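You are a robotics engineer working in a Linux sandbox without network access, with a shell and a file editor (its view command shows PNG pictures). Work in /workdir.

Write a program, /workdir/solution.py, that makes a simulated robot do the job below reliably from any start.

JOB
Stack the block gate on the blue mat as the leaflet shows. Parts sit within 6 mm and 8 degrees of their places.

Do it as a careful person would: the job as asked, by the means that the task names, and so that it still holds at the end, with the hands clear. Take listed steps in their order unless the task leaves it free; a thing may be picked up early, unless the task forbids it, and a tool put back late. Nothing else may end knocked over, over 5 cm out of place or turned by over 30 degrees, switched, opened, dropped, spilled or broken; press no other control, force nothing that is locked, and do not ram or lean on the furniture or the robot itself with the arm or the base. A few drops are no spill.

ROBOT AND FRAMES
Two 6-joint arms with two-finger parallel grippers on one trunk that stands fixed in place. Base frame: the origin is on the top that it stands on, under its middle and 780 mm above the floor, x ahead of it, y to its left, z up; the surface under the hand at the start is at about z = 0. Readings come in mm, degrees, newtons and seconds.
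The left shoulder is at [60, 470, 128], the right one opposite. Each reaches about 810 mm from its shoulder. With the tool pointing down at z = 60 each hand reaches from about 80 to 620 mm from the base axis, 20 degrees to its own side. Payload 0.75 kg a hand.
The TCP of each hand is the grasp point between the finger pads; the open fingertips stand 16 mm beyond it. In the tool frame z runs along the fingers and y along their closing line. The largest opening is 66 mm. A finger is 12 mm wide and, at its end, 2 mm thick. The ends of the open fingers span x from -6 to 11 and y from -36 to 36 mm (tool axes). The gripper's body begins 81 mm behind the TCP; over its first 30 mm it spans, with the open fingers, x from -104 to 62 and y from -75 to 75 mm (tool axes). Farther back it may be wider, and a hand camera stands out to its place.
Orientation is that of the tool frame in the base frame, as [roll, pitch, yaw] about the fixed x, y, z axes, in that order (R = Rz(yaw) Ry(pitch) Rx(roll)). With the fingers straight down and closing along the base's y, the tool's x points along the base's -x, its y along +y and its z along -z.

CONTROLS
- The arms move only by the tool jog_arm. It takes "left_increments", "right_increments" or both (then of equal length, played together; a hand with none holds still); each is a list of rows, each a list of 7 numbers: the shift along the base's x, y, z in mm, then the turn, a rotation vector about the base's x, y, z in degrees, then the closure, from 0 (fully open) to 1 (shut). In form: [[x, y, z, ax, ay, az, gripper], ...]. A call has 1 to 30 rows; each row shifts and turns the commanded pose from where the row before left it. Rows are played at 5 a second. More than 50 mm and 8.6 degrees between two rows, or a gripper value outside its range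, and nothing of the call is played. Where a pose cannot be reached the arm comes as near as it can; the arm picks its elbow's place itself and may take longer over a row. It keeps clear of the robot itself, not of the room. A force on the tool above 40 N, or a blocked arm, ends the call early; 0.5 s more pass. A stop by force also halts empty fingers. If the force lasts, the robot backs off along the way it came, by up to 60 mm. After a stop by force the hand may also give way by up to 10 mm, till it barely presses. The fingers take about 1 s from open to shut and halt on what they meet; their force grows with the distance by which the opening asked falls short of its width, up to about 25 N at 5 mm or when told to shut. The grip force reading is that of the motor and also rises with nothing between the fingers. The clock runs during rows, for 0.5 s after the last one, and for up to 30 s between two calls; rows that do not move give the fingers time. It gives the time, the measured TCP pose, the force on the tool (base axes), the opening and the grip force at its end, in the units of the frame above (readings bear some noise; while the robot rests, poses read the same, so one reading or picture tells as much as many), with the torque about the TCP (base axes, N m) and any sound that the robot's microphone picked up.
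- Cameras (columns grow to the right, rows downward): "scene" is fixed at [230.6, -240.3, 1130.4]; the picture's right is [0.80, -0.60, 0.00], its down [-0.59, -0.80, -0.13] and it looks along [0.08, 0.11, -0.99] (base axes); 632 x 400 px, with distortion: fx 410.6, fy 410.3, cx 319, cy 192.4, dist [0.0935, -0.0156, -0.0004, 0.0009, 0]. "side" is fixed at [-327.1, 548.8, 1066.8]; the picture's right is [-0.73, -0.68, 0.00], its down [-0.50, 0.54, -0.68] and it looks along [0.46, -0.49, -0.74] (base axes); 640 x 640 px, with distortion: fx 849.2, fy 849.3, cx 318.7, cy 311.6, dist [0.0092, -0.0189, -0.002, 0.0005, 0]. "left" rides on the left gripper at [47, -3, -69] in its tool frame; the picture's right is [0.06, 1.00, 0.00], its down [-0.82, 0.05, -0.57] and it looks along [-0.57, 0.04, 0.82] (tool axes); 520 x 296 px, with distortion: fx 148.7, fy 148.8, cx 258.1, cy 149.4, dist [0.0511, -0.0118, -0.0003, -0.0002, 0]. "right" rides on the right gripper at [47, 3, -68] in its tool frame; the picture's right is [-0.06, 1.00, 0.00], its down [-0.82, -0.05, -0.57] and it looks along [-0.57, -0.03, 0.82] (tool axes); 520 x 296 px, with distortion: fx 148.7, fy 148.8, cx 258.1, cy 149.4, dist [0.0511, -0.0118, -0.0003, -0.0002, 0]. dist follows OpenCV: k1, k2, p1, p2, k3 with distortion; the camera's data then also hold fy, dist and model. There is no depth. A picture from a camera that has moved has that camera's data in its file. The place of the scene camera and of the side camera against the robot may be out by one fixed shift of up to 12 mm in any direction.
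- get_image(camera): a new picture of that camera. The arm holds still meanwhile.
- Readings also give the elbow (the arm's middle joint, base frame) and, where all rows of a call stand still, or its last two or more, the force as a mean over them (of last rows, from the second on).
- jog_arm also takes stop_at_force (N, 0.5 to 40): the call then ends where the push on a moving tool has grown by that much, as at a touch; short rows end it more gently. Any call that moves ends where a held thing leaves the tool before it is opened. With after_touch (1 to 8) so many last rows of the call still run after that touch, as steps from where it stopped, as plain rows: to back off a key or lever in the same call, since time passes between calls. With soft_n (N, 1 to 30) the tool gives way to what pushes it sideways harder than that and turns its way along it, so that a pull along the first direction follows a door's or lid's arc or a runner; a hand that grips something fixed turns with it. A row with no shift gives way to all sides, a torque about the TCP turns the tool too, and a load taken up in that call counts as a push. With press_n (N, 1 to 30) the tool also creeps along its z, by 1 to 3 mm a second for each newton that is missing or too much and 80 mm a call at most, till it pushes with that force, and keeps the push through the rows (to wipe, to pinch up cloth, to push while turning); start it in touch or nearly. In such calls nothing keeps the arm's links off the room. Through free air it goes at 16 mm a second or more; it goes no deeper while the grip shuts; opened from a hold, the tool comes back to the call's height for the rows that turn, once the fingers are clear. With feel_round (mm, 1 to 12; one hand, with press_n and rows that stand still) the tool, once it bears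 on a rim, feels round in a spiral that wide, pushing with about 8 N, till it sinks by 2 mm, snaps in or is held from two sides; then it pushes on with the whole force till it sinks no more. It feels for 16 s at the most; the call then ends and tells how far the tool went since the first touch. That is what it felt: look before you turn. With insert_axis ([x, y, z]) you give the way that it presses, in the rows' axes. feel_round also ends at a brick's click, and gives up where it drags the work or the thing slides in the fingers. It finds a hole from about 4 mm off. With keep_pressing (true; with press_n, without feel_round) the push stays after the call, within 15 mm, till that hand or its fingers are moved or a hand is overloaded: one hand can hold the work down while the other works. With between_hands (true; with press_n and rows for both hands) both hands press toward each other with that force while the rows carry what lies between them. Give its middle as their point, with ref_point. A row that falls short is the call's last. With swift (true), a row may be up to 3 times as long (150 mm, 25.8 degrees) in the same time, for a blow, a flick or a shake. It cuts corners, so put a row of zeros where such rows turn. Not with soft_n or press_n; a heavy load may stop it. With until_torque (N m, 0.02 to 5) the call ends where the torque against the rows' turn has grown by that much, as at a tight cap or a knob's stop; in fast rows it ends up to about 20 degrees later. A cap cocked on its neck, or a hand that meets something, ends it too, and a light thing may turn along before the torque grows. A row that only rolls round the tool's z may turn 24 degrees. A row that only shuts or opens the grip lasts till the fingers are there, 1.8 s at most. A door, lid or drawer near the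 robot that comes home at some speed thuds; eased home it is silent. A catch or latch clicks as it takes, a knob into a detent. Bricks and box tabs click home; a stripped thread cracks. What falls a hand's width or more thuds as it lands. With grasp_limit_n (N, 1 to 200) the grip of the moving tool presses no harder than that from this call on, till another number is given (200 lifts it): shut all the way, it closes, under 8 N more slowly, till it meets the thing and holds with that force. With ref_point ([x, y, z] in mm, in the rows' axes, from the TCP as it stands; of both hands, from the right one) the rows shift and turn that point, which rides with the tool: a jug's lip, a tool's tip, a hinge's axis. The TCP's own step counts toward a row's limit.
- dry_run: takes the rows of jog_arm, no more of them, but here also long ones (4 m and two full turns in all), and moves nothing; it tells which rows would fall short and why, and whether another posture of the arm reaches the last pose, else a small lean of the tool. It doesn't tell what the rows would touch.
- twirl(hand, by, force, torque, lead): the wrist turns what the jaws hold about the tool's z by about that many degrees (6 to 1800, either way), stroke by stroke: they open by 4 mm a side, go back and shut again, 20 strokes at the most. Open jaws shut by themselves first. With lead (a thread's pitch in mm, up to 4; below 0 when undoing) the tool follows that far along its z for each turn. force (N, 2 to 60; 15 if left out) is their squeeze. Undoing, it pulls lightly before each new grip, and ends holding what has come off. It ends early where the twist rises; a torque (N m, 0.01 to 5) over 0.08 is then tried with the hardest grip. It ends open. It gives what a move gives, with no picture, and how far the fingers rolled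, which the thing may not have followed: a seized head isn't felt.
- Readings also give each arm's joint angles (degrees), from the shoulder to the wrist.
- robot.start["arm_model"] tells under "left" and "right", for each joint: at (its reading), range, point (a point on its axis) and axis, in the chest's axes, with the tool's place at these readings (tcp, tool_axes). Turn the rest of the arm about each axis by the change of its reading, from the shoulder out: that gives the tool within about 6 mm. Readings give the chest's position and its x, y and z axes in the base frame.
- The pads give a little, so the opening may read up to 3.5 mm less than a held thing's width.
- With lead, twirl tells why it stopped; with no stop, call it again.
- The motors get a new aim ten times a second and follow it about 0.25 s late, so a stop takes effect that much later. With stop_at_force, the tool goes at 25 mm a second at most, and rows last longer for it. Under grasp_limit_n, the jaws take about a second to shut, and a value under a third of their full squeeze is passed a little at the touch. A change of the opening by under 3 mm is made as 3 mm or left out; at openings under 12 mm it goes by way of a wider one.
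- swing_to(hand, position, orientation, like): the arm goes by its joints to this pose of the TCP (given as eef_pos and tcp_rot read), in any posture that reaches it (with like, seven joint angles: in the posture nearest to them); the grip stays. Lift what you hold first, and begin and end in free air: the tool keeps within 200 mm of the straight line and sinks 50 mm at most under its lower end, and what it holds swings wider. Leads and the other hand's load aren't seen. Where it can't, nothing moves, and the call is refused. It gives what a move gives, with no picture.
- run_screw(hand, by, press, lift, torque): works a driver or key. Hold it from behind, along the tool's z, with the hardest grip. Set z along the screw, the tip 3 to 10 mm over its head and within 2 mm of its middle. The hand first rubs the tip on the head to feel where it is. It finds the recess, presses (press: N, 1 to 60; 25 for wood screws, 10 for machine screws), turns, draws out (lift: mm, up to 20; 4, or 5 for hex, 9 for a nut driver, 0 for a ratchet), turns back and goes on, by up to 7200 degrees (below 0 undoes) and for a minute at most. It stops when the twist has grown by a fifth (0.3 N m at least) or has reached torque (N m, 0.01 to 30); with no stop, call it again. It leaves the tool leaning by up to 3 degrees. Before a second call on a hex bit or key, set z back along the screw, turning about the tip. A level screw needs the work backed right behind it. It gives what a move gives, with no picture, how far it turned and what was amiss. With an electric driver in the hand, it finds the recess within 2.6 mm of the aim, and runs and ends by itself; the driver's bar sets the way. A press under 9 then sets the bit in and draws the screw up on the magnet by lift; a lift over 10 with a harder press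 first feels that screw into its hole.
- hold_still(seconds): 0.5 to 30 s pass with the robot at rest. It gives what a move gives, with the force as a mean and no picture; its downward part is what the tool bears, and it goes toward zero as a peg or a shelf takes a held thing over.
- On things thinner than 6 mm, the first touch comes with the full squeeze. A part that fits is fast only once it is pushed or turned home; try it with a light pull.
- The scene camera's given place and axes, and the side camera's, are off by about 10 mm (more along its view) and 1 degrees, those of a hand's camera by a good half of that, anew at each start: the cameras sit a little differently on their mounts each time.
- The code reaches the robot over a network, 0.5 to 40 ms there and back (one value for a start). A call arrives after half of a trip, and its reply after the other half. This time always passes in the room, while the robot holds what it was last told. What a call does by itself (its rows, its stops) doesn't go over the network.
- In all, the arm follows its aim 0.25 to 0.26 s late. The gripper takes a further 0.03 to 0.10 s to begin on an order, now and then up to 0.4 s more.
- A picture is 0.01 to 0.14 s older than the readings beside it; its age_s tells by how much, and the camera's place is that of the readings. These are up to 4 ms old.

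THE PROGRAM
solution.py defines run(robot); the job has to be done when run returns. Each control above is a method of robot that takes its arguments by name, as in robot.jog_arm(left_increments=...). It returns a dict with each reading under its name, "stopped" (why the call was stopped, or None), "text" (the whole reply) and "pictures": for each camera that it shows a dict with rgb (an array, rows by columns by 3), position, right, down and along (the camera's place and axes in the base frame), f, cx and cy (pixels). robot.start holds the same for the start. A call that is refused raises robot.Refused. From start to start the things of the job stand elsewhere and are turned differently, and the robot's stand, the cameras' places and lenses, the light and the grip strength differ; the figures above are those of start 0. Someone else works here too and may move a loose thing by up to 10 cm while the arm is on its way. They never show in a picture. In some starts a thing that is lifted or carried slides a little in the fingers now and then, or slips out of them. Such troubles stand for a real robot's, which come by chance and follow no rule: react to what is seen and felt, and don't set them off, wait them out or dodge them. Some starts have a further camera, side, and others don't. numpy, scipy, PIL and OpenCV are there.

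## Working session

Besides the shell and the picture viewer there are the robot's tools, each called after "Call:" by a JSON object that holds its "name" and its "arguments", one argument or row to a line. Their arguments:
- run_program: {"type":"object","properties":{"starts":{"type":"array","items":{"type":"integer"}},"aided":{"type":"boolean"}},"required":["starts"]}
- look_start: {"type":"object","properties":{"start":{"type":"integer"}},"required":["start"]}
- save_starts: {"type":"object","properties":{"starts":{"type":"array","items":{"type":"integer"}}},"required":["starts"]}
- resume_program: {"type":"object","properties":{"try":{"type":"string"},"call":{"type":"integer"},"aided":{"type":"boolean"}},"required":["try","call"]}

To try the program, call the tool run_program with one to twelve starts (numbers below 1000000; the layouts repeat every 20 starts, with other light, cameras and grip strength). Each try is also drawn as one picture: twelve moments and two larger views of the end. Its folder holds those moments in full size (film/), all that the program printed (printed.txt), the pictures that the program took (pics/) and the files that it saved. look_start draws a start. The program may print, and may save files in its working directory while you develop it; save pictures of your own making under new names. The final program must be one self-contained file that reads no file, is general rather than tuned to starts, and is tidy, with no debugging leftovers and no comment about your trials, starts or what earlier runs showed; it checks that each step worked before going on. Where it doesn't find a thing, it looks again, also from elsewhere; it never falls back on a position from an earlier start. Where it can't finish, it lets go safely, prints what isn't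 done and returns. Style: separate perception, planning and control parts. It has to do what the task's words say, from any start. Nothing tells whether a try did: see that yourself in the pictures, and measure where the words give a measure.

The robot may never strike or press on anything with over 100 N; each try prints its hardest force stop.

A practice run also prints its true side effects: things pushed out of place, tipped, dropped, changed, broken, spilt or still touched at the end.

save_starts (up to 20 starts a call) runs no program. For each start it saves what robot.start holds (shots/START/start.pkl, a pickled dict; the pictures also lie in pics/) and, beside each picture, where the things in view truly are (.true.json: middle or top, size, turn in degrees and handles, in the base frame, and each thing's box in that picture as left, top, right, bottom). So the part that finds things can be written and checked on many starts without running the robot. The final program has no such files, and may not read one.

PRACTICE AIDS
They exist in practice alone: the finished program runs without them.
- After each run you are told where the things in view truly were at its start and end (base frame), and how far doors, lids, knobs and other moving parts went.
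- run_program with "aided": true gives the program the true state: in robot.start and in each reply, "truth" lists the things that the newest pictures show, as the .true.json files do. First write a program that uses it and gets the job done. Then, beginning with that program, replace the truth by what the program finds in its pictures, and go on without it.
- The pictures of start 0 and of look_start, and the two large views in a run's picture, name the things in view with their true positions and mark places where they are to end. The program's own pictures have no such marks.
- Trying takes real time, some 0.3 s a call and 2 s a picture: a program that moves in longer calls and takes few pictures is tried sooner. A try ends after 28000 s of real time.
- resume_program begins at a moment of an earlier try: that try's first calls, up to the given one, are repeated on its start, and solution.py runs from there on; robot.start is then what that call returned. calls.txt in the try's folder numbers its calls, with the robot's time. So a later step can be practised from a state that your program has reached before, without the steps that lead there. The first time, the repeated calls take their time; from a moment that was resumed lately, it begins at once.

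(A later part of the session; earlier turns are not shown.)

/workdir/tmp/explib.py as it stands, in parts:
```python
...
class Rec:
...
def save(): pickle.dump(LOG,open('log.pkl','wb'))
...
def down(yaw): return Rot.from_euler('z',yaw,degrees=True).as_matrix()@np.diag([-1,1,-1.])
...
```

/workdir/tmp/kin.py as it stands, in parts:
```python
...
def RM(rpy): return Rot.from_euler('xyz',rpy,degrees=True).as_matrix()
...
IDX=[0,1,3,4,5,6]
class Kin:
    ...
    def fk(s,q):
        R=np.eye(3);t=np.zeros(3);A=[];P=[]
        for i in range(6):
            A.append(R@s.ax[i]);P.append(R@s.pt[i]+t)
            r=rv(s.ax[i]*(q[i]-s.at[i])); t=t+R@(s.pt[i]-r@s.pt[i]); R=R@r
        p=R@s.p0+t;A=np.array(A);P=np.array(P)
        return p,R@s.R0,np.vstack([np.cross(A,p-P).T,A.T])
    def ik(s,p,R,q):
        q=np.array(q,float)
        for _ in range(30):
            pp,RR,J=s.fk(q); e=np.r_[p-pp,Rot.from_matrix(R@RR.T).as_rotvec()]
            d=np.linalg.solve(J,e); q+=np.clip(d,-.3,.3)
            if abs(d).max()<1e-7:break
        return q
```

```bash
cd /workdir; cat > tmp/a4.py <<'E'
import sys;sys.path.insert(0,'tmp')
from kin import *
rows=[]
for s in(1,3,6,11,12,15):
  L=pickle.load(open(f'runs/004_start{s}/log.pkl','rb'));st=L[0][2]
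  for side in('left','right'):
    K=Kin(st,side);prev=None;R_=[]
    for n,k,r in L:
        if side in r.get('cmds',{}):
            p,R=r['cmds'][side];q=np.radians(np.array(r[side+'_joint angles'])[IDX])
            qc=K.ik(p,R,q);J=K.fk(q)[2]
            if prev is not None:
                pe=K.fk(K.ik(p+(prev[0]-p)*.15,Rot.from_rotvec(Rot.from_matrix(prev[1]@R.T).as_rotvec()*.15).as_matrix()@R,q));d=qc-K.ik(pe[0],pe[1],q)
                tau=J.T@np.r_[np.array(r[side+'_contact_force']),np.array(r[side+'_wrist_torque'])*1000]/1000
                R_.append((np.degrees(d),np.degrees(qc-q),J[2],tau))
                if s==1 and side=='right':print(p,np.degrees(d).round(1),'lag',np.degrees(qc-q),'tau',tau,J[2,[1,2,4]].round())
            prev=(p,R)
    d,lag,g,tau=map(np.array,zip(*R_));line=f'{s} {side[0]}'
    for j in range(6):
        m=abs(d[:,j])>.25
        if m.sum()<3: m[:]=True
        A=np.c_[np.ones(len(d)),np.sign(d[:,j])];c=np.linalg.lstsq(A[m],lag[m,j],rcond=None)[0]
        line+=' | %5.2f %5.2f (%.2f)'%(*c,np.std(A[m]@c-lag[m,j]))
    print(line,' kp',np.array([np.polyfit(np.radians(lag[:,j]),tau[:,j],1)[0] for j in range(6)]).round())
E
python3 tmp/a4.py
```

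```text
1 l |  0.19  0.04 (0.19) | -0.81  0.66 (0.30) | -0.29  0.47 (0.21) | -0.00  0.02 (0.07) | -0.16  0.13 (0.19) |  0.20  0.11 (0.21)  kp [  45.   -0. -277.   24.   56.   -2.]
[ 480. -330.  160.] [-1.1  2.2 -1.  -0.  -1.3 -1.1] lag [ 0.25  0.21 -1.65 -0.18  0.38  0.2 ] tau [ 0.33  0.82  3.23  0.14  2.25 -0.01] [-437. -293.    4.]
[ 520. -220.  120.] [ 1.3  3.4 -4.7 -0.   1.3 -4.7] lag [ 0.14 -0.11 -0.97 -0.11  0.33 -0.11] tau [0.61 1.58 4.22 0.19 2.94 0.01] [-521. -297.    3.]
[ 420. -160.  130.] [ 2.  -1.3  1.7 -0.  -0.5 -5.5] lag [ 0.25 -1.85 -0.37 -0.13  0.15 -0.1 ] tau [-0.14 -0.49 -4.33 -0.08 -3.08  0.01] [-474. -287.    7.]
[ 400. -330.  110.] [-3.4 -2.1  3.4  0.  -1.3  1.1] lag [-0.   -1.31 -0.32  0.18 -0.13  0.16] tau [-0.48 -0.19 -3.58 -0.15 -2.04  0.05] [-365. -269.    6.]
[ 280. -330.  110.] [ 2.  -2.9  2.8 -0.   0.  -2.5] lag [ 0.3  -1.65  0.41 -0.14 -0.04 -0.04] tau [-0.27 -0.07 -2.81 -0.09 -1.75  0.06] [-262. -266.    5.]
[ 300. -380.  110.] [-1.8  0.  -0.   0.  -0.   8.7] lag [ 0.08 -1.01  0.02 -0.19  0.03  0.53] tau [ 0.07 -0.07 -2.43  0.08 -1.79 -0.  ] [-256. -268.    3.]
[ 450. -330.  200.] [-0.1  4.4 -8.5  0.   4.1  7.4] lag [ 0.06  0.2  -1.46 -0.06  0.19  0.31] tau [-0.    0.92  3.43  0.03  1.83  0.01] [-409. -296.    4.]
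[ 560. -330.  110.] [-0.5  4.1 -4.4 -0.   0.3 -6.5] lag [ 0.26  0.39 -2.48  0.11  0.84  0.21] tau [-0.26  1.25  3.91 -0.16  3.03  0.  ] [-512. -293.    4.]
[ 400. -200.  200.] [ 3.9 -1.7 -0.1 -0.   1.8 -2.1] lag [ 0.17 -1.78 -0.66 -0.01  0.88  0.12] tau [-0.21  0.13 -3.62 -0.09 -3.16  0.01] [-437. -294.    6.]
[310. -40. 200.] [ 2.8  3.6 -5.9 -0.   2.3 -3.2] lag [-0.56 -0.11 -0.99 -0.02  0.24 -0.71] tau [-0.05  1.36  3.94  0.06  2.86  0.01] [-496. -295.    3.]
[310.   0. 100.] [ 0.3  1.7 -0.1  0.  -1.6  0.3] lag [-0.2   0.27 -0.67 -0.02 -0.36 -0.15] tau [-0.83 -1.77 -0.62 -0.26  0.51  0.01] [-529. -296.    3.]
[310. -50. 100.] [-0.4 -1.4  2.3  0.  -0.9  5.6] lag [-0.25 -1.95 -0.17  0.01 -0.03  0.3 ] tau [-0.12 -0.15 -4.12 -0.1  -3.08 -0.04] [-487. -283.    8.]
[310.  40. 140.] [  0.6   8.  -16.5  -0.    8.5  -6.9] lag [-0.11 -1.56  1.88 -0.02 -1.18 -0.26] tau [ 0.35  0.79  1.51  0.19  1.92 -0.04] [-566. -284.    3.]
1 r |  0.03 -0.03 (0.25) | -0.91  0.80 (0.50) | -0.53  0.42 (1.07) | -0.04  0.02 (0.10) |  0.11  0.11 (0.53) |  0.07  0.16 (0.26)  kp [ 13.  19. -88. -40.   1.  -0.]
3 l |  0.01  0.08 (0.12) | -0.82  0.66 (0.33) | -0.38  0.57 (0.25) | -0.01  0.02 (0.05) | -0.09  0.37 (0.18) | -0.15  0.29 (0.19)  kp [   6.    5. -242.  -30.   56.   -4.]
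3 r | -0.02  0.06 (0.08) | -1.10  0.48 (1.39) | -0.12  0.07 (2.47) |  0.01 -0.03 (0.09) | -0.07 -0.03 (0.96) | -0.03  0.16 (0.19)  kp [ 27.   7. -14.  38.  -3.  -3.]
6 l |  0.10  0.15 (0.11) | -0.93  0.60 (0.32) | -0.21  0.47 (0.15) |  0.03  0.00 (0.09) | -0.09  0.30 (0.18) |  0.08  0.32 (0.21)  kp [ -40.   -0. -225.   21.  -42.   -1.]
6 r | -0.03 -0.03 (0.23) | -1.00  0.56 (0.31) | -0.36  0.30 (0.38) | -0.00 -0.00 (0.08) | -0.05  0.17 (0.32) | -0.00  0.19 (0.25)  kp [  20.   26. -274.   57.  -93.   -4.]
11 l |  0.11  0.06 (0.10) | -0.64  0.60 (0.24) | -0.70  0.49 (0.31) |  0.04  0.03 (0.04) |  0.15  0.22 (0.27) | -0.01  0.27 (0.21)  kp [ -33.    3. -202.   26.   79.   -4.]
11 r | -0.03  0.03 (0.16) | -0.68  0.87 (0.34) | -0.94  1.01 (0.63) |  0.01  0.02 (0.06) |  0.32  0.43 (0.39) | -0.02  0.20 (0.20)  kp [  -7.   32. -139.   11.  117.   -2.]
12 l |  0.17  0.16 (0.26) | -0.84  0.56 (0.24) | -0.30  0.35 (0.22) | -0.02  0.04 (0.07) | -0.01  0.37 (0.24) |  0.07  0.08 (0.22)  kp [  -3.  -16. -264.   33.  -90.   -2.]
12 r |  0.03  0.11 (0.14) | -0.75  0.97 (0.32) | -0.89  0.86 (0.71) | -0.06 -0.01 (0.09) |  0.18  0.35 (0.41) |  0.13  0.24 (0.18)  kp [   4.    5. -120.   25.  118.   -5.]
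15 l |  0.13  0.13 (0.09) | -0.77  0.60 (0.35) | -0.49  0.55 (0.16) |  0.03 -0.01 (0.09) |  0.02  0.24 (0.17) |  0.08  0.21 (0.18)  kp [ -42.   14. -271.   42. -131.   -4.]
15 r | -0.06  0.04 (0.10) | -0.65  0.87 (0.68) | -1.02  0.92 (1.36) |  0.03 -0.04 (0.09) |  0.22  0.40 (0.70) | -0.02  0.19 (0.17)  kp [-53.   9. -50.  -2.  61.  -3.]
```

```bash
cd /workdir; cat tmp/explib.py tmp/kin.py > solution.py; cat >> solution.py <<'E'
def run(robot):
    rb=Rec(robot);rng=np.random.default_rng(1)
    try:
        S=('left','right');K={s:Kin(robot.start,s) for s in S};C={};Q={}
        def move(tg,n,hold=0,g=0):
            rows={}
            for s in S:
                rr=[]
                for i in range(1,n+1):
                    p,R,_=K[s].fk(Q[s]+(tg[s]-Q[s])*i/n)
                    rr.append([*map(float,p-C[s][0]),*map(float,Rot.from_matrix(R@C[s][1].T).as_rotvec(degrees=True)),g]);C[s]=(p,R)
                rows[s+'_increments']=rr+[[0,0,0,0,0,0,g]]*hold;Q[s]=tg[s].copy()
            r=rb.jog_arm(**rows);r['qc']={s:Q[s].copy() for s in S};r['n']=(n,hold)
        for s,p in(('left',[280,200,200]),('right',[400,-300,200])):
            r=rb.swing_to(hand=s,position=p,orientation=[180,0,180]);C[s]=(np.array(p,float),down(0))
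            Q[s]=K[s].ik(*C[s],np.radians(np.array(r[s+'_joint angles'])[IDX]))
        for phase in range(2):
            P={'left':([310,40,150],-90) if phase==0 else ([230,250,130],-40),'right':([450,-300,130],20) if phase==0 else ([310,0,120],90)}
            q0={s:K[s].ik(np.array(P[s][0],float),down(P[s][1]),Q[s]) for s in S}
            if phase==1: move({'left':q0['left'],'right':Q['right']},10)
            move(q0,16)
            for k in range(3): move(q0,1)
            for k in range(22):
                tg={s:q0[s]+np.radians(rng.uniform(-1,1,6)*[.8,2,2.5,1,1.5,1.5]) for s in S}
                move(tg,1+k%2*2)
                if k%3==0: move(tg,1)
            if phase==0:
                for g in(0,.27,.55,.8,0):
                    move(q0,1,3,g);rb.get_image(camera='left');rb.get_image(camera='right')
    finally: save()
E
```

```text
(no output)
```

Call:
{"name": "run_program", "arguments": {
  "starts": [2,8,17],
  "aided": true
}}

```text
start 2: the program ran to its end; ended at 79 s after 86 calls; force stops 0; side effects: none; picture: runs/005_start2/film.png
truly, at the start (base frame, mm): green block middle [304.0, 3.0, 15.0], turned 175.0 degrees; purple block middle [551.0, -301.0, 15.0], turned 157.0 degrees; purple block middle [415.0, -237.0, 15.0], turned 175.0 degrees; green block middle [349.0, 185.0, 15.0], turned 160.0 degrees; green block middle [505.0, -374.0, 15.0], turned 155.0 degrees; long blue block middle [562.0, -198.0, 30.0], turned -171.0 degrees; long blue block middle [343.0, 282.0, 30.0], turned -169.0 degrees; long blue block middle [490.0, -160.0, 30.0], turned -132.0 degrees; long red block middle [362.0, -340.0, 15.0], turned 157.0 degrees; long red block middle [249.0, -357.0, 15.0], turned -178.0 degrees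; green block middle [268.0, 227.0, 15.0], turned 179.0 degrees; purple block middle [268.0, 183.0, 15.0], turned -179.0 degrees; purple block middle [254.0, 319.0, 15.0], turned 172.0 degrees; green block middle [174.0, 161.0, 15.0], turned -157.0 degrees; round peg middle [415.0, 235.0, 30.0], turned 180.0 degrees; round peg middle [415.0, 300.0, 30.0], turned 180.0 degrees
truly, at the end (base frame, mm): green block middle [304.0, 3.0, 15.0], turned 175.0 degrees; purple block middle [551.0, -301.0, 15.0], turned 157.0 degrees; purple block middle [415.0, -237.0, 15.0], turned 175.0 degrees; green block middle [349.0, 185.0, 15.0], turned 160.0 degrees; green block middle [505.0, -374.0, 15.0], turned 155.0 degrees; long blue block middle [562.0, -198.0, 30.0], turned -171.0 degrees; long blue block middle [343.0, 282.0, 30.0], turned -169.0 degrees; long blue block middle [490.0, -160.0, 30.0], turned -132.0 degrees; long red block middle [362.0, -340.0, 15.0], turned 157.0 degrees; long red block middle [249.0, -357.0, 15.0], turned -178.0 degrees; green block middle [268.0, 227.0, 15.0], turned 179.0 degrees; purple block middle [268.0, 183.0, 15.0], turned -179.0 degrees; purple block middle [254.0, 319.0, 15.0], turned 172.0 degrees; green block middle [174.0, 161.0, 15.0], turned -157.0 degrees; long orange block middle [301.0, -152.0, 15.0], turned -179.0 degrees; block scale tare button middle [199.0, 415.0, 19.0], slid to -0.0 (shut 0.0, open 2.0)
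truly, parts that move: block scale tare button slides from 0 (shut) to 2 (open) mm: -0 at the start, -0 to -0 on the way, -0 at the end

start 8: the program ran to its end; ended at 81 s after 86 calls; force stops 0; side effects: none; picture: runs/005_start8/film.png
truly, at the start (base frame, mm): green block middle [317.0, 17.0, 15.0], turned 175.0 degrees; purple block middle [552.0, -271.0, 15.0], turned -174.0 degrees; purple block middle [433.0, -243.0, 15.0], turned 161.0 degrees; green block middle [203.0, 175.0, 15.0], turned -144.0 degrees; green block middle [521.0, -394.0, 15.0], turned 161.0 degrees; long blue block middle [469.0, -125.0, 30.0], turned -144.0 degrees; long blue block middle [385.0, 177.0, 30.0], turned 170.0 degrees; long blue block middle [355.0, -145.0, 30.0], turned -165.0 degrees; long red block middle [266.0, -387.0, 15.0], turned 166.0 degrees; long red block middle [402.0, -325.0, 15.0], turned -149.0 degrees; green block middle [278.0, 241.0, 15.0], turned -180.0 degrees; purple block middle [278.0, 197.0, 15.0], turned -178.0 degrees; purple block middle [286.0, 291.0, 15.0], turned 177.0 degrees; green block middle [223.0, 297.0, 15.0], turned -157.0 degrees; round peg middle [415.0, 235.0, 30.0], turned 180.0 degrees; round peg middle [415.0, 300.0, 30.0], turned 180.0 degrees
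truly, at the end (base frame, mm): green block middle [317.0, 17.0, 15.0], turned 175.0 degrees; purple block middle [552.0, -271.0, 15.0], turned -174.0 degrees; purple block middle [433.0, -243.0, 15.0], turned 161.0 degrees; green block middle [203.0, 175.0, 15.0], turned -144.0 degrees; green block middle [521.0, -394.0, 15.0], turned 161.0 degrees; long blue block middle [469.0, -125.0, 30.0], turned -144.0 degrees; long blue block middle [385.0, 177.0, 30.0], turned 170.0 degrees; long blue block middle [355.0, -145.0, 30.0], turned -165.0 degrees; long red block middle [266.0, -387.0, 15.0], turned 166.0 degrees; long red block middle [402.0, -325.0, 15.0], turned -149.0 degrees; green block middle [278.0, 241.0, 15.0], turned -180.0 degrees; purple block middle [278.0, 197.0, 15.0], turned -178.0 degrees; purple block middle [286.0, 291.0, 15.0], turned 177.0 degrees; green block middle [223.0, 297.0, 15.0], turned -157.0 degrees; long orange block middle [301.0, -152.0, 15.0], turned -179.0 degrees; block scale tare button middle [199.0, 415.0, 19.0], slid to -0.0 (shut 0.0, open 2.0)
truly, parts that move: block scale tare button slides from 0 (shut) to 2 (open) mm: -0 at the start, -0 to -0 on the way, -0 at the end

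start 17: the program ran to its end; ended at 78 s after 86 calls; force stops 0; side effects: none; picture: runs/005_start17/film.png
truly, at the start (base frame, mm): green block middle [321.0, 8.0, 15.0], turned 176.0 degrees; purple block middle [504.0, -241.0, 15.0], turned -156.0 degrees; purple block middle [481.0, -346.0, 15.0], turned 168.0 degrees; green block middle [340.0, 317.0, 15.0], turned -166.0 degrees; green block middle [534.0, -370.0, 15.0], turned -162.0 degrees; long blue block middle [468.0, -168.0, 30.0], turned -158.0 degrees; long blue block middle [339.0, 177.0, 30.0], turned -142.0 degrees; long blue block middle [371.0, -182.0, 30.0], turned -159.0 degrees; long red block middle [407.0, -338.0, 15.0], turned -173.0 degrees; long red block middle [325.0, -281.0, 15.0], turned -153.0 degrees; green block middle [278.0, 232.0, 15.0], turned -179.0 degrees; purple block middle [279.0, 187.0, 15.0], turned -177.0 degrees; purple block middle [270.0, 327.0, 15.0], turned -151.0 degrees; green block middle [177.0, 194.0, 15.0], turned 159.0 degrees; long orange block middle [301.0, -152.0, 15.0], turned -179.0 degrees; round peg middle [415.0, 300.0, 30.0], turned 180.0 degrees
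truly, at the end (base frame, mm): green block middle [321.0, 8.0, 15.0], turned 176.0 degrees; purple block middle [504.0, -241.0, 15.0], turned -156.0 degrees; purple block middle [481.0, -346.0, 15.0], turned 168.0 degrees; green block middle [340.0, 317.0, 15.0], turned -166.0 degrees; green block middle [534.0, -370.0, 15.0], turned -162.0 degrees; long blue block middle [468.0, -168.0, 30.0], turned -158.0 degrees; long blue block middle [339.0, 177.0, 30.0], turned -142.0 degrees; long blue block middle [371.0, -182.0, 30.0], turned -159.0 degrees; long red block middle [407.0, -338.0, 15.0], turned -173.0 degrees; long red block middle [325.0, -281.0, 15.0], turned -153.0 degrees; green block middle [278.0, 232.0, 15.0], turned -179.0 degrees; purple block middle [279.0, 187.0, 15.0], turned -177.0 degrees; purple block middle [270.0, 327.0, 15.0], turned -151.0 degrees; green block middle [177.0, 194.0, 15.0], turned 159.0 degrees; long orange block middle [301.0, -152.0, 15.0], turned -179.0 degrees; block scale tare button middle [199.0, 415.0, 19.0], slid to -0.0 (shut 0.0, open 2.0)
truly, parts that move: block scale tare button slides from 0 (shut) to 2 (open) mm: -0 at the start, -0 to -0 on the way, -0 at the end
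```

```bash
cd /workdir; cat > tmp/a5.py <<'E'
import sys;sys.path.insert(0,'tmp')
from kin import *
def qest(K,r,side):
    q0=np.radians(np.array(r[side+'_joint angles'])[IDX]);p,R,J=K.fk(q0)
    e=np.r_[np.array(r[side+'_eef_pos'])-p,Rot.from_matrix(RM(r[side+'_tcp_rot'])@R.T).as_rotvec()]
    w=np.r_[[1/.12]*3,[1/np.radians(.05)]*3];A=J*w[:,None]
    return q0+np.linalg.solve(A.T@A+np.eye(6)/np.radians(.04)**2,A.T@(e*w))
if __name__=='__main__':
 for s in(2,8,17):
  L=pickle.load(open(f'runs/005_start{s}/log.pkl','rb'));st=L[0][2]
  for side in('left','right'):
    K=Kin(st,side);prev=None;D=[]
    for n,k,r in L:
        if 'qc' in r:
            q=qest(K,r,side);qc=r['qc'][side]
            if prev is not None:
                D.append((np.degrees(q-prev[0]),np.degrees(qc-q),np.degrees(qc-prev[1]),r['n'][0]))
                if s==2 and side=='left' and len(D)<26:print(r['n'],'dcmd',D[-1][2],'dq',D[-1][0],'lag',D[-1][1])
            prev=(q,qc)
    for ph,sl in((0,slice(3,33)),(1,slice(44,None))):
      dq,lag,dc,n=map(np.array,zip(*D[sl]));line=f'{s} {side[0]} {ph}'
      for j in range(6):
        m=(abs(dq[:,j])>.15)&(abs(dc[:,j])>.01)
        A=np.c_[np.ones(len(dq)),np.sign(dq[:,j])];c=np.linalg.lstsq(A[m],lag[m,j],rcond=None)[0]
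        line+=' | %5.2f %5.2f (%.2f)'%(*c,np.std(A[m]@c-lag[m,j]))
      print(line)
E
python3 tmp/a5.py
```

```text
(1, 0) dcmd [0. 0. 0. 0. 0. 0.] dq [ 0.    0.05 -0.07 -0.    0.01 -0.1 ] lag [ 0.15 -0.16 -1.21 -0.1   0.31 -0.13]
(1, 0) dcmd [0. 0. 0. 0. 0. 0.] dq [-0.    0.04 -0.07 -0.    0.06 -0.  ] lag [ 0.16 -0.2  -1.14 -0.1   0.25 -0.13]
(1, 0) dcmd [0. 0. 0. 0. 0. 0.] dq [-0.   -0.01 -0.    0.    0.    0.  ] lag [ 0.16 -0.19 -1.14 -0.1   0.24 -0.13]
(1, 0) dcmd [ 0.02  1.8  -1.78  0.9  -0.56 -0.23] dq [ 0.03  1.74 -1.56  0.25 -0.16 -0.19] lag [ 0.14 -0.12 -1.36  0.55 -0.16 -0.16]
(1, 0) dcmd [0. 0. 0. 0. 0. 0.] dq [-0.    0.04 -0.08  0.04 -0.03 -0.  ] lag [ 0.14 -0.16 -1.28  0.5  -0.13 -0.16]
(3, 0) dcmd [-0.29 -0.65  0.8  -0.99 -0.53 -0.06] dq [-0.09  0.03 -0.11 -0.16 -0.4  -0.29] lag [-0.06 -0.84 -0.37 -0.33 -0.26  0.07]
(1, 0) dcmd [ 1.01 -0.25  1.19 -0.35  0.08  1.7 ] dq [ 0.84 -0.04  0.69 -0.73 -0.1   1.46] lag [ 0.11 -1.05  0.12  0.06 -0.08  0.32]
(3, 0) dcmd [-1.48 -0.78 -0.41 -0.43  1.44 -0.35] dq [-1.19  0.    0.28 -0.17  0.99  0.01] lag [-0.18 -1.84 -0.57 -0.2   0.37 -0.05]
(1, 0) dcmd [0. 0. 0. 0. 0. 0.] dq [ 0.   -0.02 -0.01 -0.    0.01 -0.  ] lag [-0.18 -1.81 -0.56 -0.2   0.36 -0.05]
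(1, 0) dcmd [ 0.17  1.16  1.12  1.45 -1.35 -0.15] dq [-0.02  0.02  0.11  1.06 -0.43 -0.09] lag [ 0.01 -0.67  0.46  0.19 -0.56 -0.11]
(3, 0) dcmd [ 0.2  -3.25 -0.19 -0.13  1.93 -1.56] dq [ 0.12 -1.8   0.42  0.03  1.33 -1.23] lag [ 0.1  -2.11 -0.15  0.02  0.04 -0.44]
(1, 0) dcmd [ 0.99  1.66 -0.28 -1.39 -0.49  1.91] dq [ 1.01 -0.02 -0.04 -1.23 -0.5   1.02] lag [ 0.09 -0.43 -0.39 -0.14  0.05  0.46]
(1, 0) dcmd [0. 0. 0. 0. 0. 0.] dq [ 0.01  0.01 -0.   -0.05 -0.01  0.5 ] lag [ 0.08 -0.44 -0.39 -0.09  0.06 -0.05]
(3, 0) dcmd [-0.1  -1.44  1.18  0.28 -0.89 -1.81] dq [ 0.02 -0.01  0.83 -0.02 -0.58 -1.59] lag [-0.04 -1.87 -0.04  0.21 -0.25 -0.27]
(1, 0) dcmd [-1.16  2.28 -2.23  1.12  0.84  0.34] dq [-1.26  0.91 -1.35  1.22  0.35 -0.1 ] lag [ 0.05 -0.49 -0.91  0.11  0.24  0.18]
(3, 0) dcmd [ 1.42 -1.56 -0.62 -1.3  -1.19  1.  ] dq [ 1.38 -0.37 -0.16 -1.09 -0.99  1.11] lag [ 0.1  -1.68 -1.37 -0.1   0.04  0.07]
(1, 0) dcmd [0. 0. 0. 0. 0. 0.] dq [ 0.01 -0.02 -0.02 -0.03 -0.01  0.  ] lag [ 0.09 -1.66 -1.35 -0.07  0.05  0.07]
(1, 0) dcmd [-0.66  2.39  2.35  0.58  0.57 -1.19] dq [-0.42  0.69  1.21  0.3   0.43 -0.94] lag [-0.14  0.03 -0.21  0.22  0.18 -0.18]
(3, 0) dcmd [ 0.62 -0.26  0.32  0.79  0.45  1.65] dq [0.17 0.3  0.28 0.98 0.49 1.32] lag [ 0.3  -0.53 -0.17  0.03  0.14  0.16]
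(1, 0) dcmd [-0.75  0.04 -2.48  0.02 -0.21 -2.31] dq [-0.27  0.05 -2.35  0.04  0.29 -2.  ] lag [-0.17 -0.54 -0.3   0.   -0.36 -0.15]
(1, 0) dcmd [0. 0. 0. 0. 0. 0.] dq [ 0.01 -0.    0.02 -0.01 -0.17  0.  ] lag [-0.18 -0.54 -0.33  0.01 -0.19 -0.15]
(3, 0) dcmd [-0.51 -1.57 -0.32  0.14 -0.41  2.48] dq [-0.55 -0.06 -0.02  0.08 -0.39  2.01] lag [-0.13 -2.05 -0.62  0.08 -0.21  0.31]
(1, 0) dcmd [ 0.02  2.38  2.63 -0.96  0.75 -1.78] dq [ 0.    0.4   2.33 -0.82  0.25 -1.4 ] lag [-0.11 -0.06 -0.31 -0.06  0.29 -0.07]
(3, 0) dcmd [ 0.88 -2.18 -2.75  1.09 -1.87 -0.23] dq [ 0.54 -0.5  -1.65  0.98 -1.58 -0.39] lag [ 0.22 -1.74 -1.4   0.05 -0.    0.09]
(1, 0) dcmd [0. 0. 0. 0. 0. 0.] dq [ 0.   -0.02 -0.04  0.02 -0.02 -0.04] lag [ 0.22 -1.72 -1.36  0.03  0.01  0.13]
2 l 0 |  0.01  0.14 (0.08) | -1.04  0.84 (0.19) | -0.63  0.43 (0.28) |  0.05  0.15 (0.15) |  0.00  0.17 (0.23) |  0.03  0.15 (0.16)
2 l 1 | -0.07  0.15 (0.16) | -0.39  0.40 (0.14) | -0.59  0.41 (0.10) |  0.01  0.09 (0.10) | -0.04  0.20 (0.18) | -0.10  0.09 (0.24)
2 r 0 | -0.10  0.05 (0.10) | -0.92  0.71 (0.10) | -0.50  0.44 (0.16) |  0.04  0.15 (0.13) |  0.04  0.14 (0.15) | -0.08  0.10 (0.23)
2 r 1 |  0.01  0.13 (0.17) | -1.33  1.07 (0.31) | -0.51  0.52 (0.58) | -0.01  0.25 (0.11) |  0.11  0.11 (0.33) | -0.04  0.20 (0.20)
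8 l 0 | -0.03  0.06 (0.07) | -1.07  0.86 (0.15) | -0.59  0.47 (0.24) |  0.04  0.17 (0.14) |  0.07  0.29 (0.19) | -0.02  0.12 (0.13)
8 l 1 | -0.03  0.15 (0.10) | -0.49  0.53 (0.08) | -0.44  0.48 (0.14) |  0.00  0.19 (0.13) | -0.03  0.24 (0.17) | -0.04  0.14 (0.12)
8 r 0 | -0.04  0.15 (0.09) | -0.87  0.73 (0.08) | -0.58  0.38 (0.15) |  0.01  0.21 (0.12) |  0.07  0.19 (0.16) | -0.03  0.11 (0.17)
8 r 1 | -0.00  0.17 (0.11) | -1.34  0.91 (0.14) | -0.41  0.21 (0.21) |  0.02  0.22 (0.13) |  0.09  0.07 (0.22) | -0.07  0.19 (0.16)
17 l 0 |  0.01  0.10 (0.07) | -1.26  0.72 (0.43) | -0.59  0.30 (0.31) |  0.00  0.07 (0.11) |  0.05  0.15 (0.27) | -0.04  0.21 (0.19)
17 l 1 | -0.09  0.16 (0.16) | -0.48  0.49 (0.14) | -0.46  0.47 (0.13) | -0.01  0.14 (0.15) | -0.02  0.23 (0.10) | -0.11  0.16 (0.21)
17 r 0 | -0.05  0.16 (0.10) | -0.87  0.73 (0.21) | -0.48  0.39 (0.16) |  0.05  0.12 (0.10) |  0.06  0.22 (0.17) | -0.13  0.15 (0.15)
17 r 1 | -0.06  0.17 (0.06) | -1.17  0.86 (0.18) | -0.68  0.41 (0.37) |  0.02  0.16 (0.15) |  0.18  0.10 (0.23) | -0.07  0.16 (0.13)
```

```bash
cd /workdir; python3 -c "
import cv2,numpy as np,pickle
g=[]
for s,side in ((6,'left'),(1,'left'),(11,'right')):
    L=pickle.load(open(f'runs/004_start{s}/log.pkl','rb'))
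    P=[r['pictures'][side]['rgb'] for n,k,r in L if n=='get_image' and k['camera']==side]
    m=np.max(P[:4],0)[:,:,::-1]
    g.append(np.hstack([cv2.resize(m,None,fx=1.5,fy=1.5),cv2.resize(m[100:174,190:320],None,fx=6,fy=6,interpolation=cv2.INTER_CUBIC)]))
im=cv2.imread('shots/0/pics/000_side.png');a=cv2.resize(im[0:111,400:595],None,fx=4,fy=4,interpolation=cv2.INTER_CUBIC)
im=cv2.imread('shots/16/pics/000_side.png');b=cv2.resize(im[0:364,0:640],(780,444),interpolation=cv2.INTER_CUBIC)
g.append((255*(np.hstack([a,b])/255)**.6).astype(np.uint8))
cv2.imwrite('tmp/a.png',np.vstack(g))
"
```

```text
(no output)
```

View /workdir/tmp/a.png

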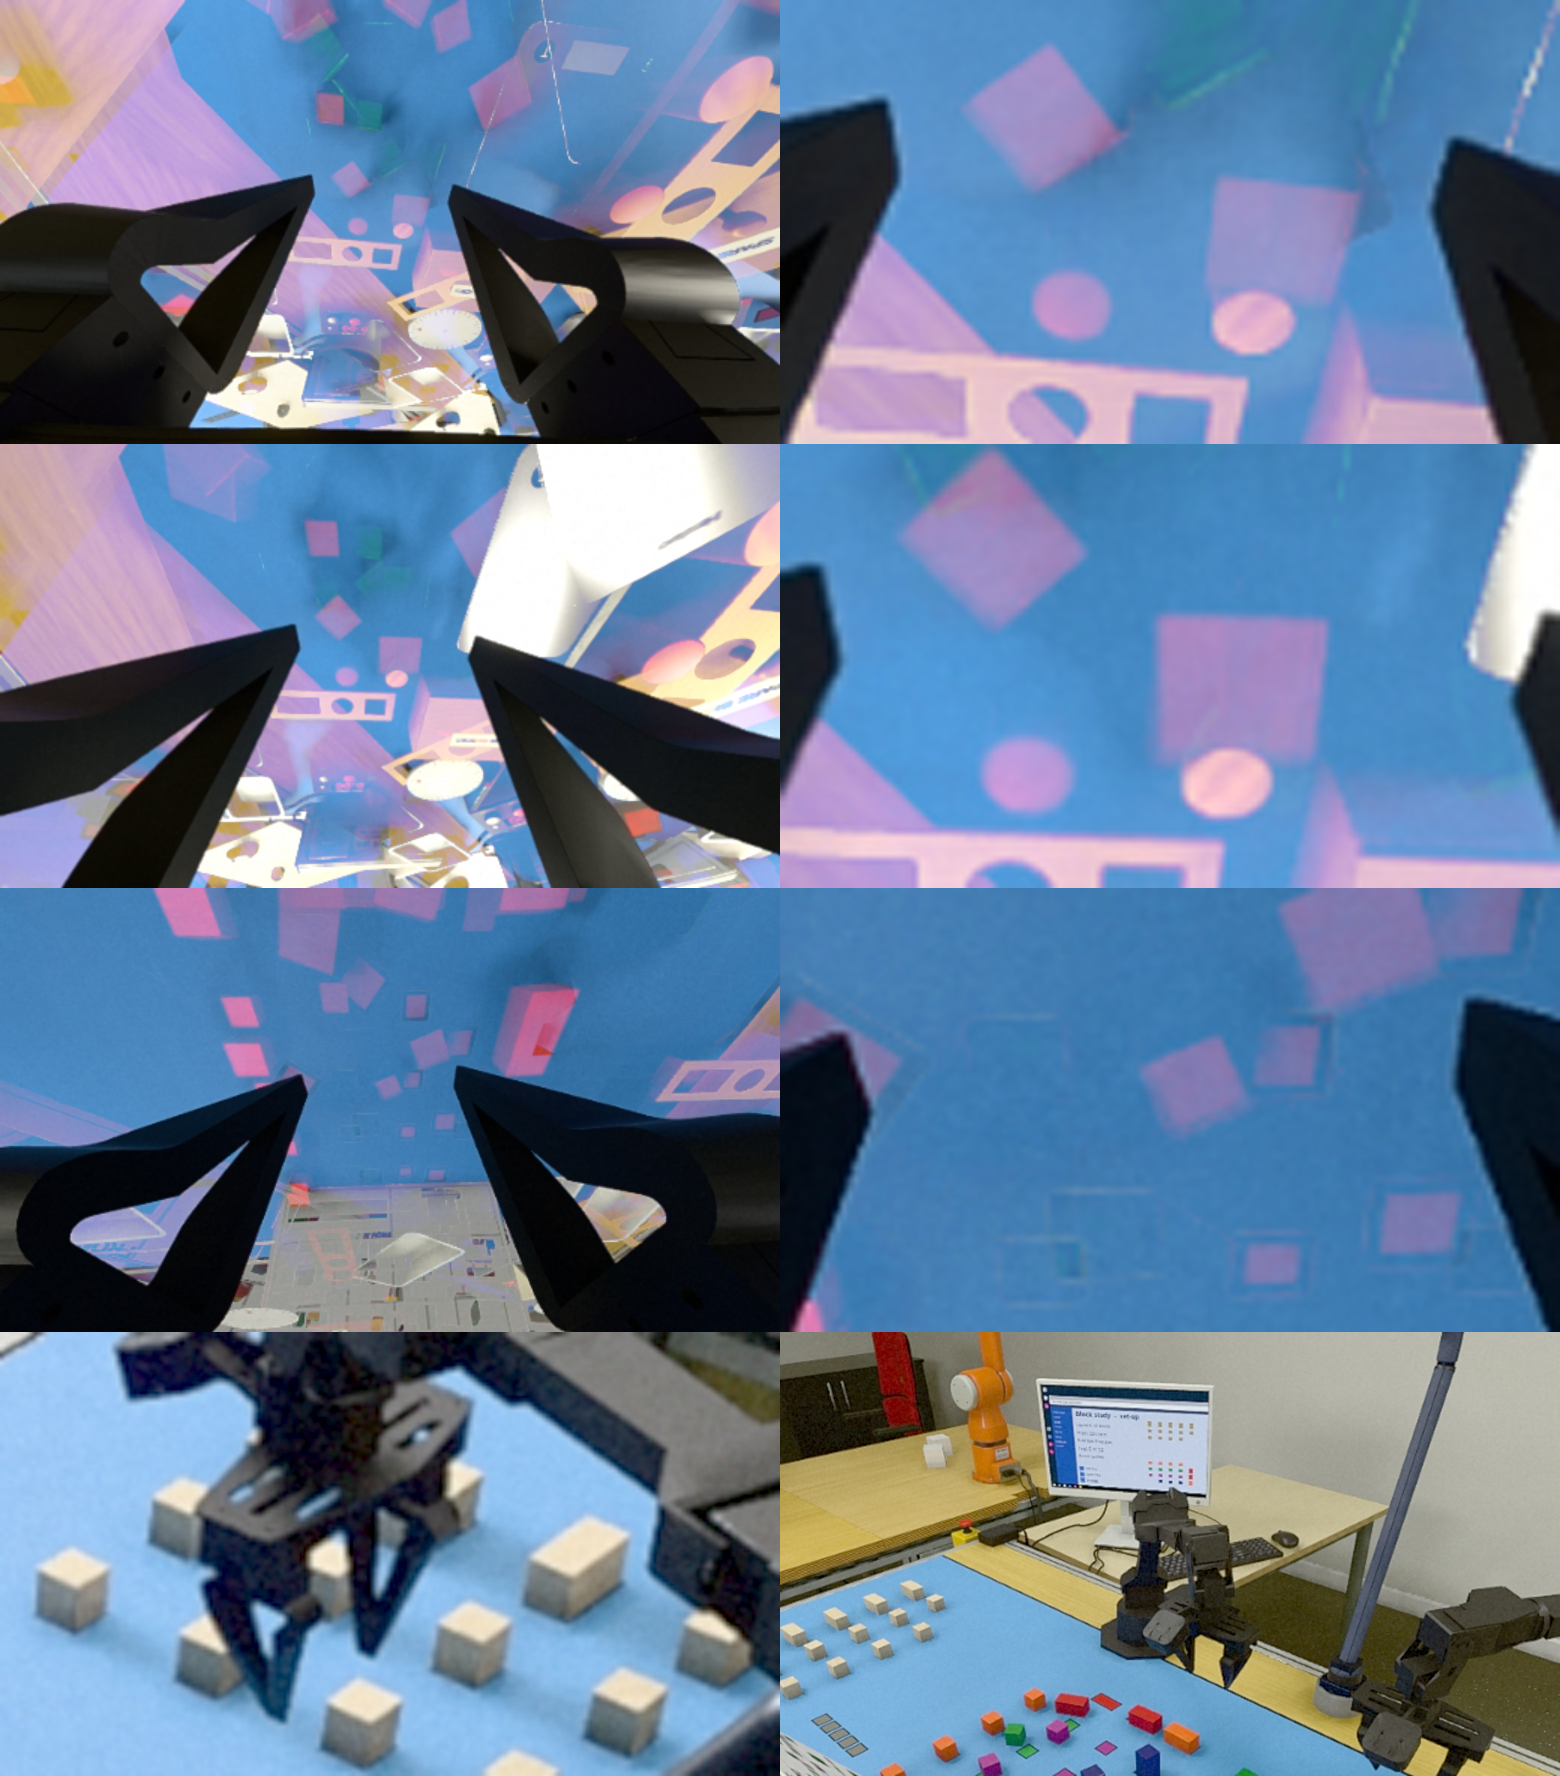

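```bash
cd /workdir; ls; ls tmp runs; cat tmp/explib.py; cat tmp/kin.py
```

```text
pics
runs
shots
solution.py
start0
tmp
runs:
002_start9
003_start0
004_start1
004_start11
004_start12
004_start15
004_start3
004_start6
005_start17
005_start2
005_start8

tmp:
a.png
a1.py
a2.py
a3.py
a4.py
a5.py
b.png
explib.py
fits.pkl
kin.py
leaf.png
leaf.py
leafs.png
m0.png
m1.png
m2.png
m3.png
off.py
truth.py
import numpy as np, pickle, time
from scipy.spatial.transform import Rotation as Rot
LOG=[]
class Rec:
    def __init__(s,robot): s.r=robot; s.last=robot.start; LOG.append(('start',{},dict(robot.start)))
    def __getattr__(s,n):
        f=getattr(s.r,n)
        def g(**k):
            t=time.time(); r=f(**k); r=dict(r); r['wall']=time.time()-t
            LOG.append((n,k,r))
            if 'left_eef_pos' in r: s.last=r
            return r
        return g
def save(): pickle.dump(LOG,open('log.pkl','wb'))
def RM(rpy): return Rot.from_euler('xyz',rpy,degrees=True).as_matrix()
def down(yaw): return Rot.from_euler('z',yaw,degrees=True).as_matrix()@np.diag([-1,1,-1.])
class Arm:
    def __init__(s,rb,side):
        s.rb=rb;s.side=side;s.p=np.array(rb.last[side+'_eef_pos'],float);s.R=RM(rb.last[side+'_tcp_rot']);s.g=0
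    def go(s,p=None,R=None,g=None,step=30,hold=0,**k):
        p=s.p if p is None else np.array(p,float);R=s.R if R is None else R
        if g is not None:s.g=g
        d=p-s.p;w=Rot.from_matrix(R@s.R.T).as_rotvec(degrees=True)
        n=int(max(1,np.ceil(np.linalg.norm(d)/step),np.ceil(np.linalg.norm(w)/7)))
        rows=[[*map(float,d/n),*map(float,w/n),s.g]]*n+[[0,0,0,0,0,0,s.g]]*hold
        for i in range(0,len(rows),30):
            r=s.rb.jog_arm(**{s.side+'_increments':rows[i:i+30]},**k)
        s.p=p;s.R=R
        e=np.array(r[s.side+'_eef_pos'])-p;ew=Rot.from_matrix(RM(r[s.side+'_tcp_rot'])@R.T).as_rotvec(degrees=True)
        print(s.side,'t%.1f'%r['t'],'cmd',p.round(1),'err',e.round(1),ew.round(1),'F',r[s.side+'_contact_force'],'w',r[s.side+'_grip_width'],r[s.side+'_grip_force'],r['stopped'],list(r.get('pictures',{})),'%.2f'%r['wall'])
        LOG[-1][2]['cmd']=(s.side,p.copy(),R.copy())
        return r
    def pic(s):
        r=s.rb.get_image(camera=s.side); print('pic',list(r.keys()),'%.2f'%r['wall']); return r
import numpy as np,pickle
from scipy.spatial.transform import Rotation as Rot
np.set_printoptions(suppress=True,linewidth=200,precision=2)
def RM(rpy): return Rot.from_euler('xyz',rpy,degrees=True).as_matrix()
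def rv(w): return Rot.from_rotvec(w).as_matrix()
IDX=[0,1,3,4,5,6]
class Kin:
    def __init__(s,start,side):
        m=start['arm_model'][side]
        s.at=np.radians(np.array(m['at'])[IDX]); s.pt=np.array(m['point'])[IDX]+start['chest position']
        s.ax=np.array(m['axis'])[IDX]; s.ax/=np.linalg.norm(s.ax,axis=1)[:,None]
        s.p0=np.array(m['tcp'])+start['chest position']
        u,_,v=np.linalg.svd(np.array(m['tool_axes']).T); s.R0=u@v
    def fk(s,q):
        R=np.eye(3);t=np.zeros(3);A=[];P=[]
        for i in range(6):
            A.append(R@s.ax[i]);P.append(R@s.pt[i]+t)
            r=rv(s.ax[i]*(q[i]-s.at[i])); t=t+R@(s.pt[i]-r@s.pt[i]); R=R@r
        p=R@s.p0+t;A=np.array(A);P=np.array(P)
        return p,R@s.R0,np.vstack([np.cross(A,p-P).T,A.T])
    def ik(s,p,R,q):
        q=np.array(q,float)
        for _ in range(30):
            pp,RR,J=s.fk(q); e=np.r_[p-pp,Rot.from_matrix(R@RR.T).as_rotvec()]
            d=np.linalg.solve(J,e); q+=np.clip(d,-.3,.3)
            if abs(d).max()<1e-7:break
        return q
```

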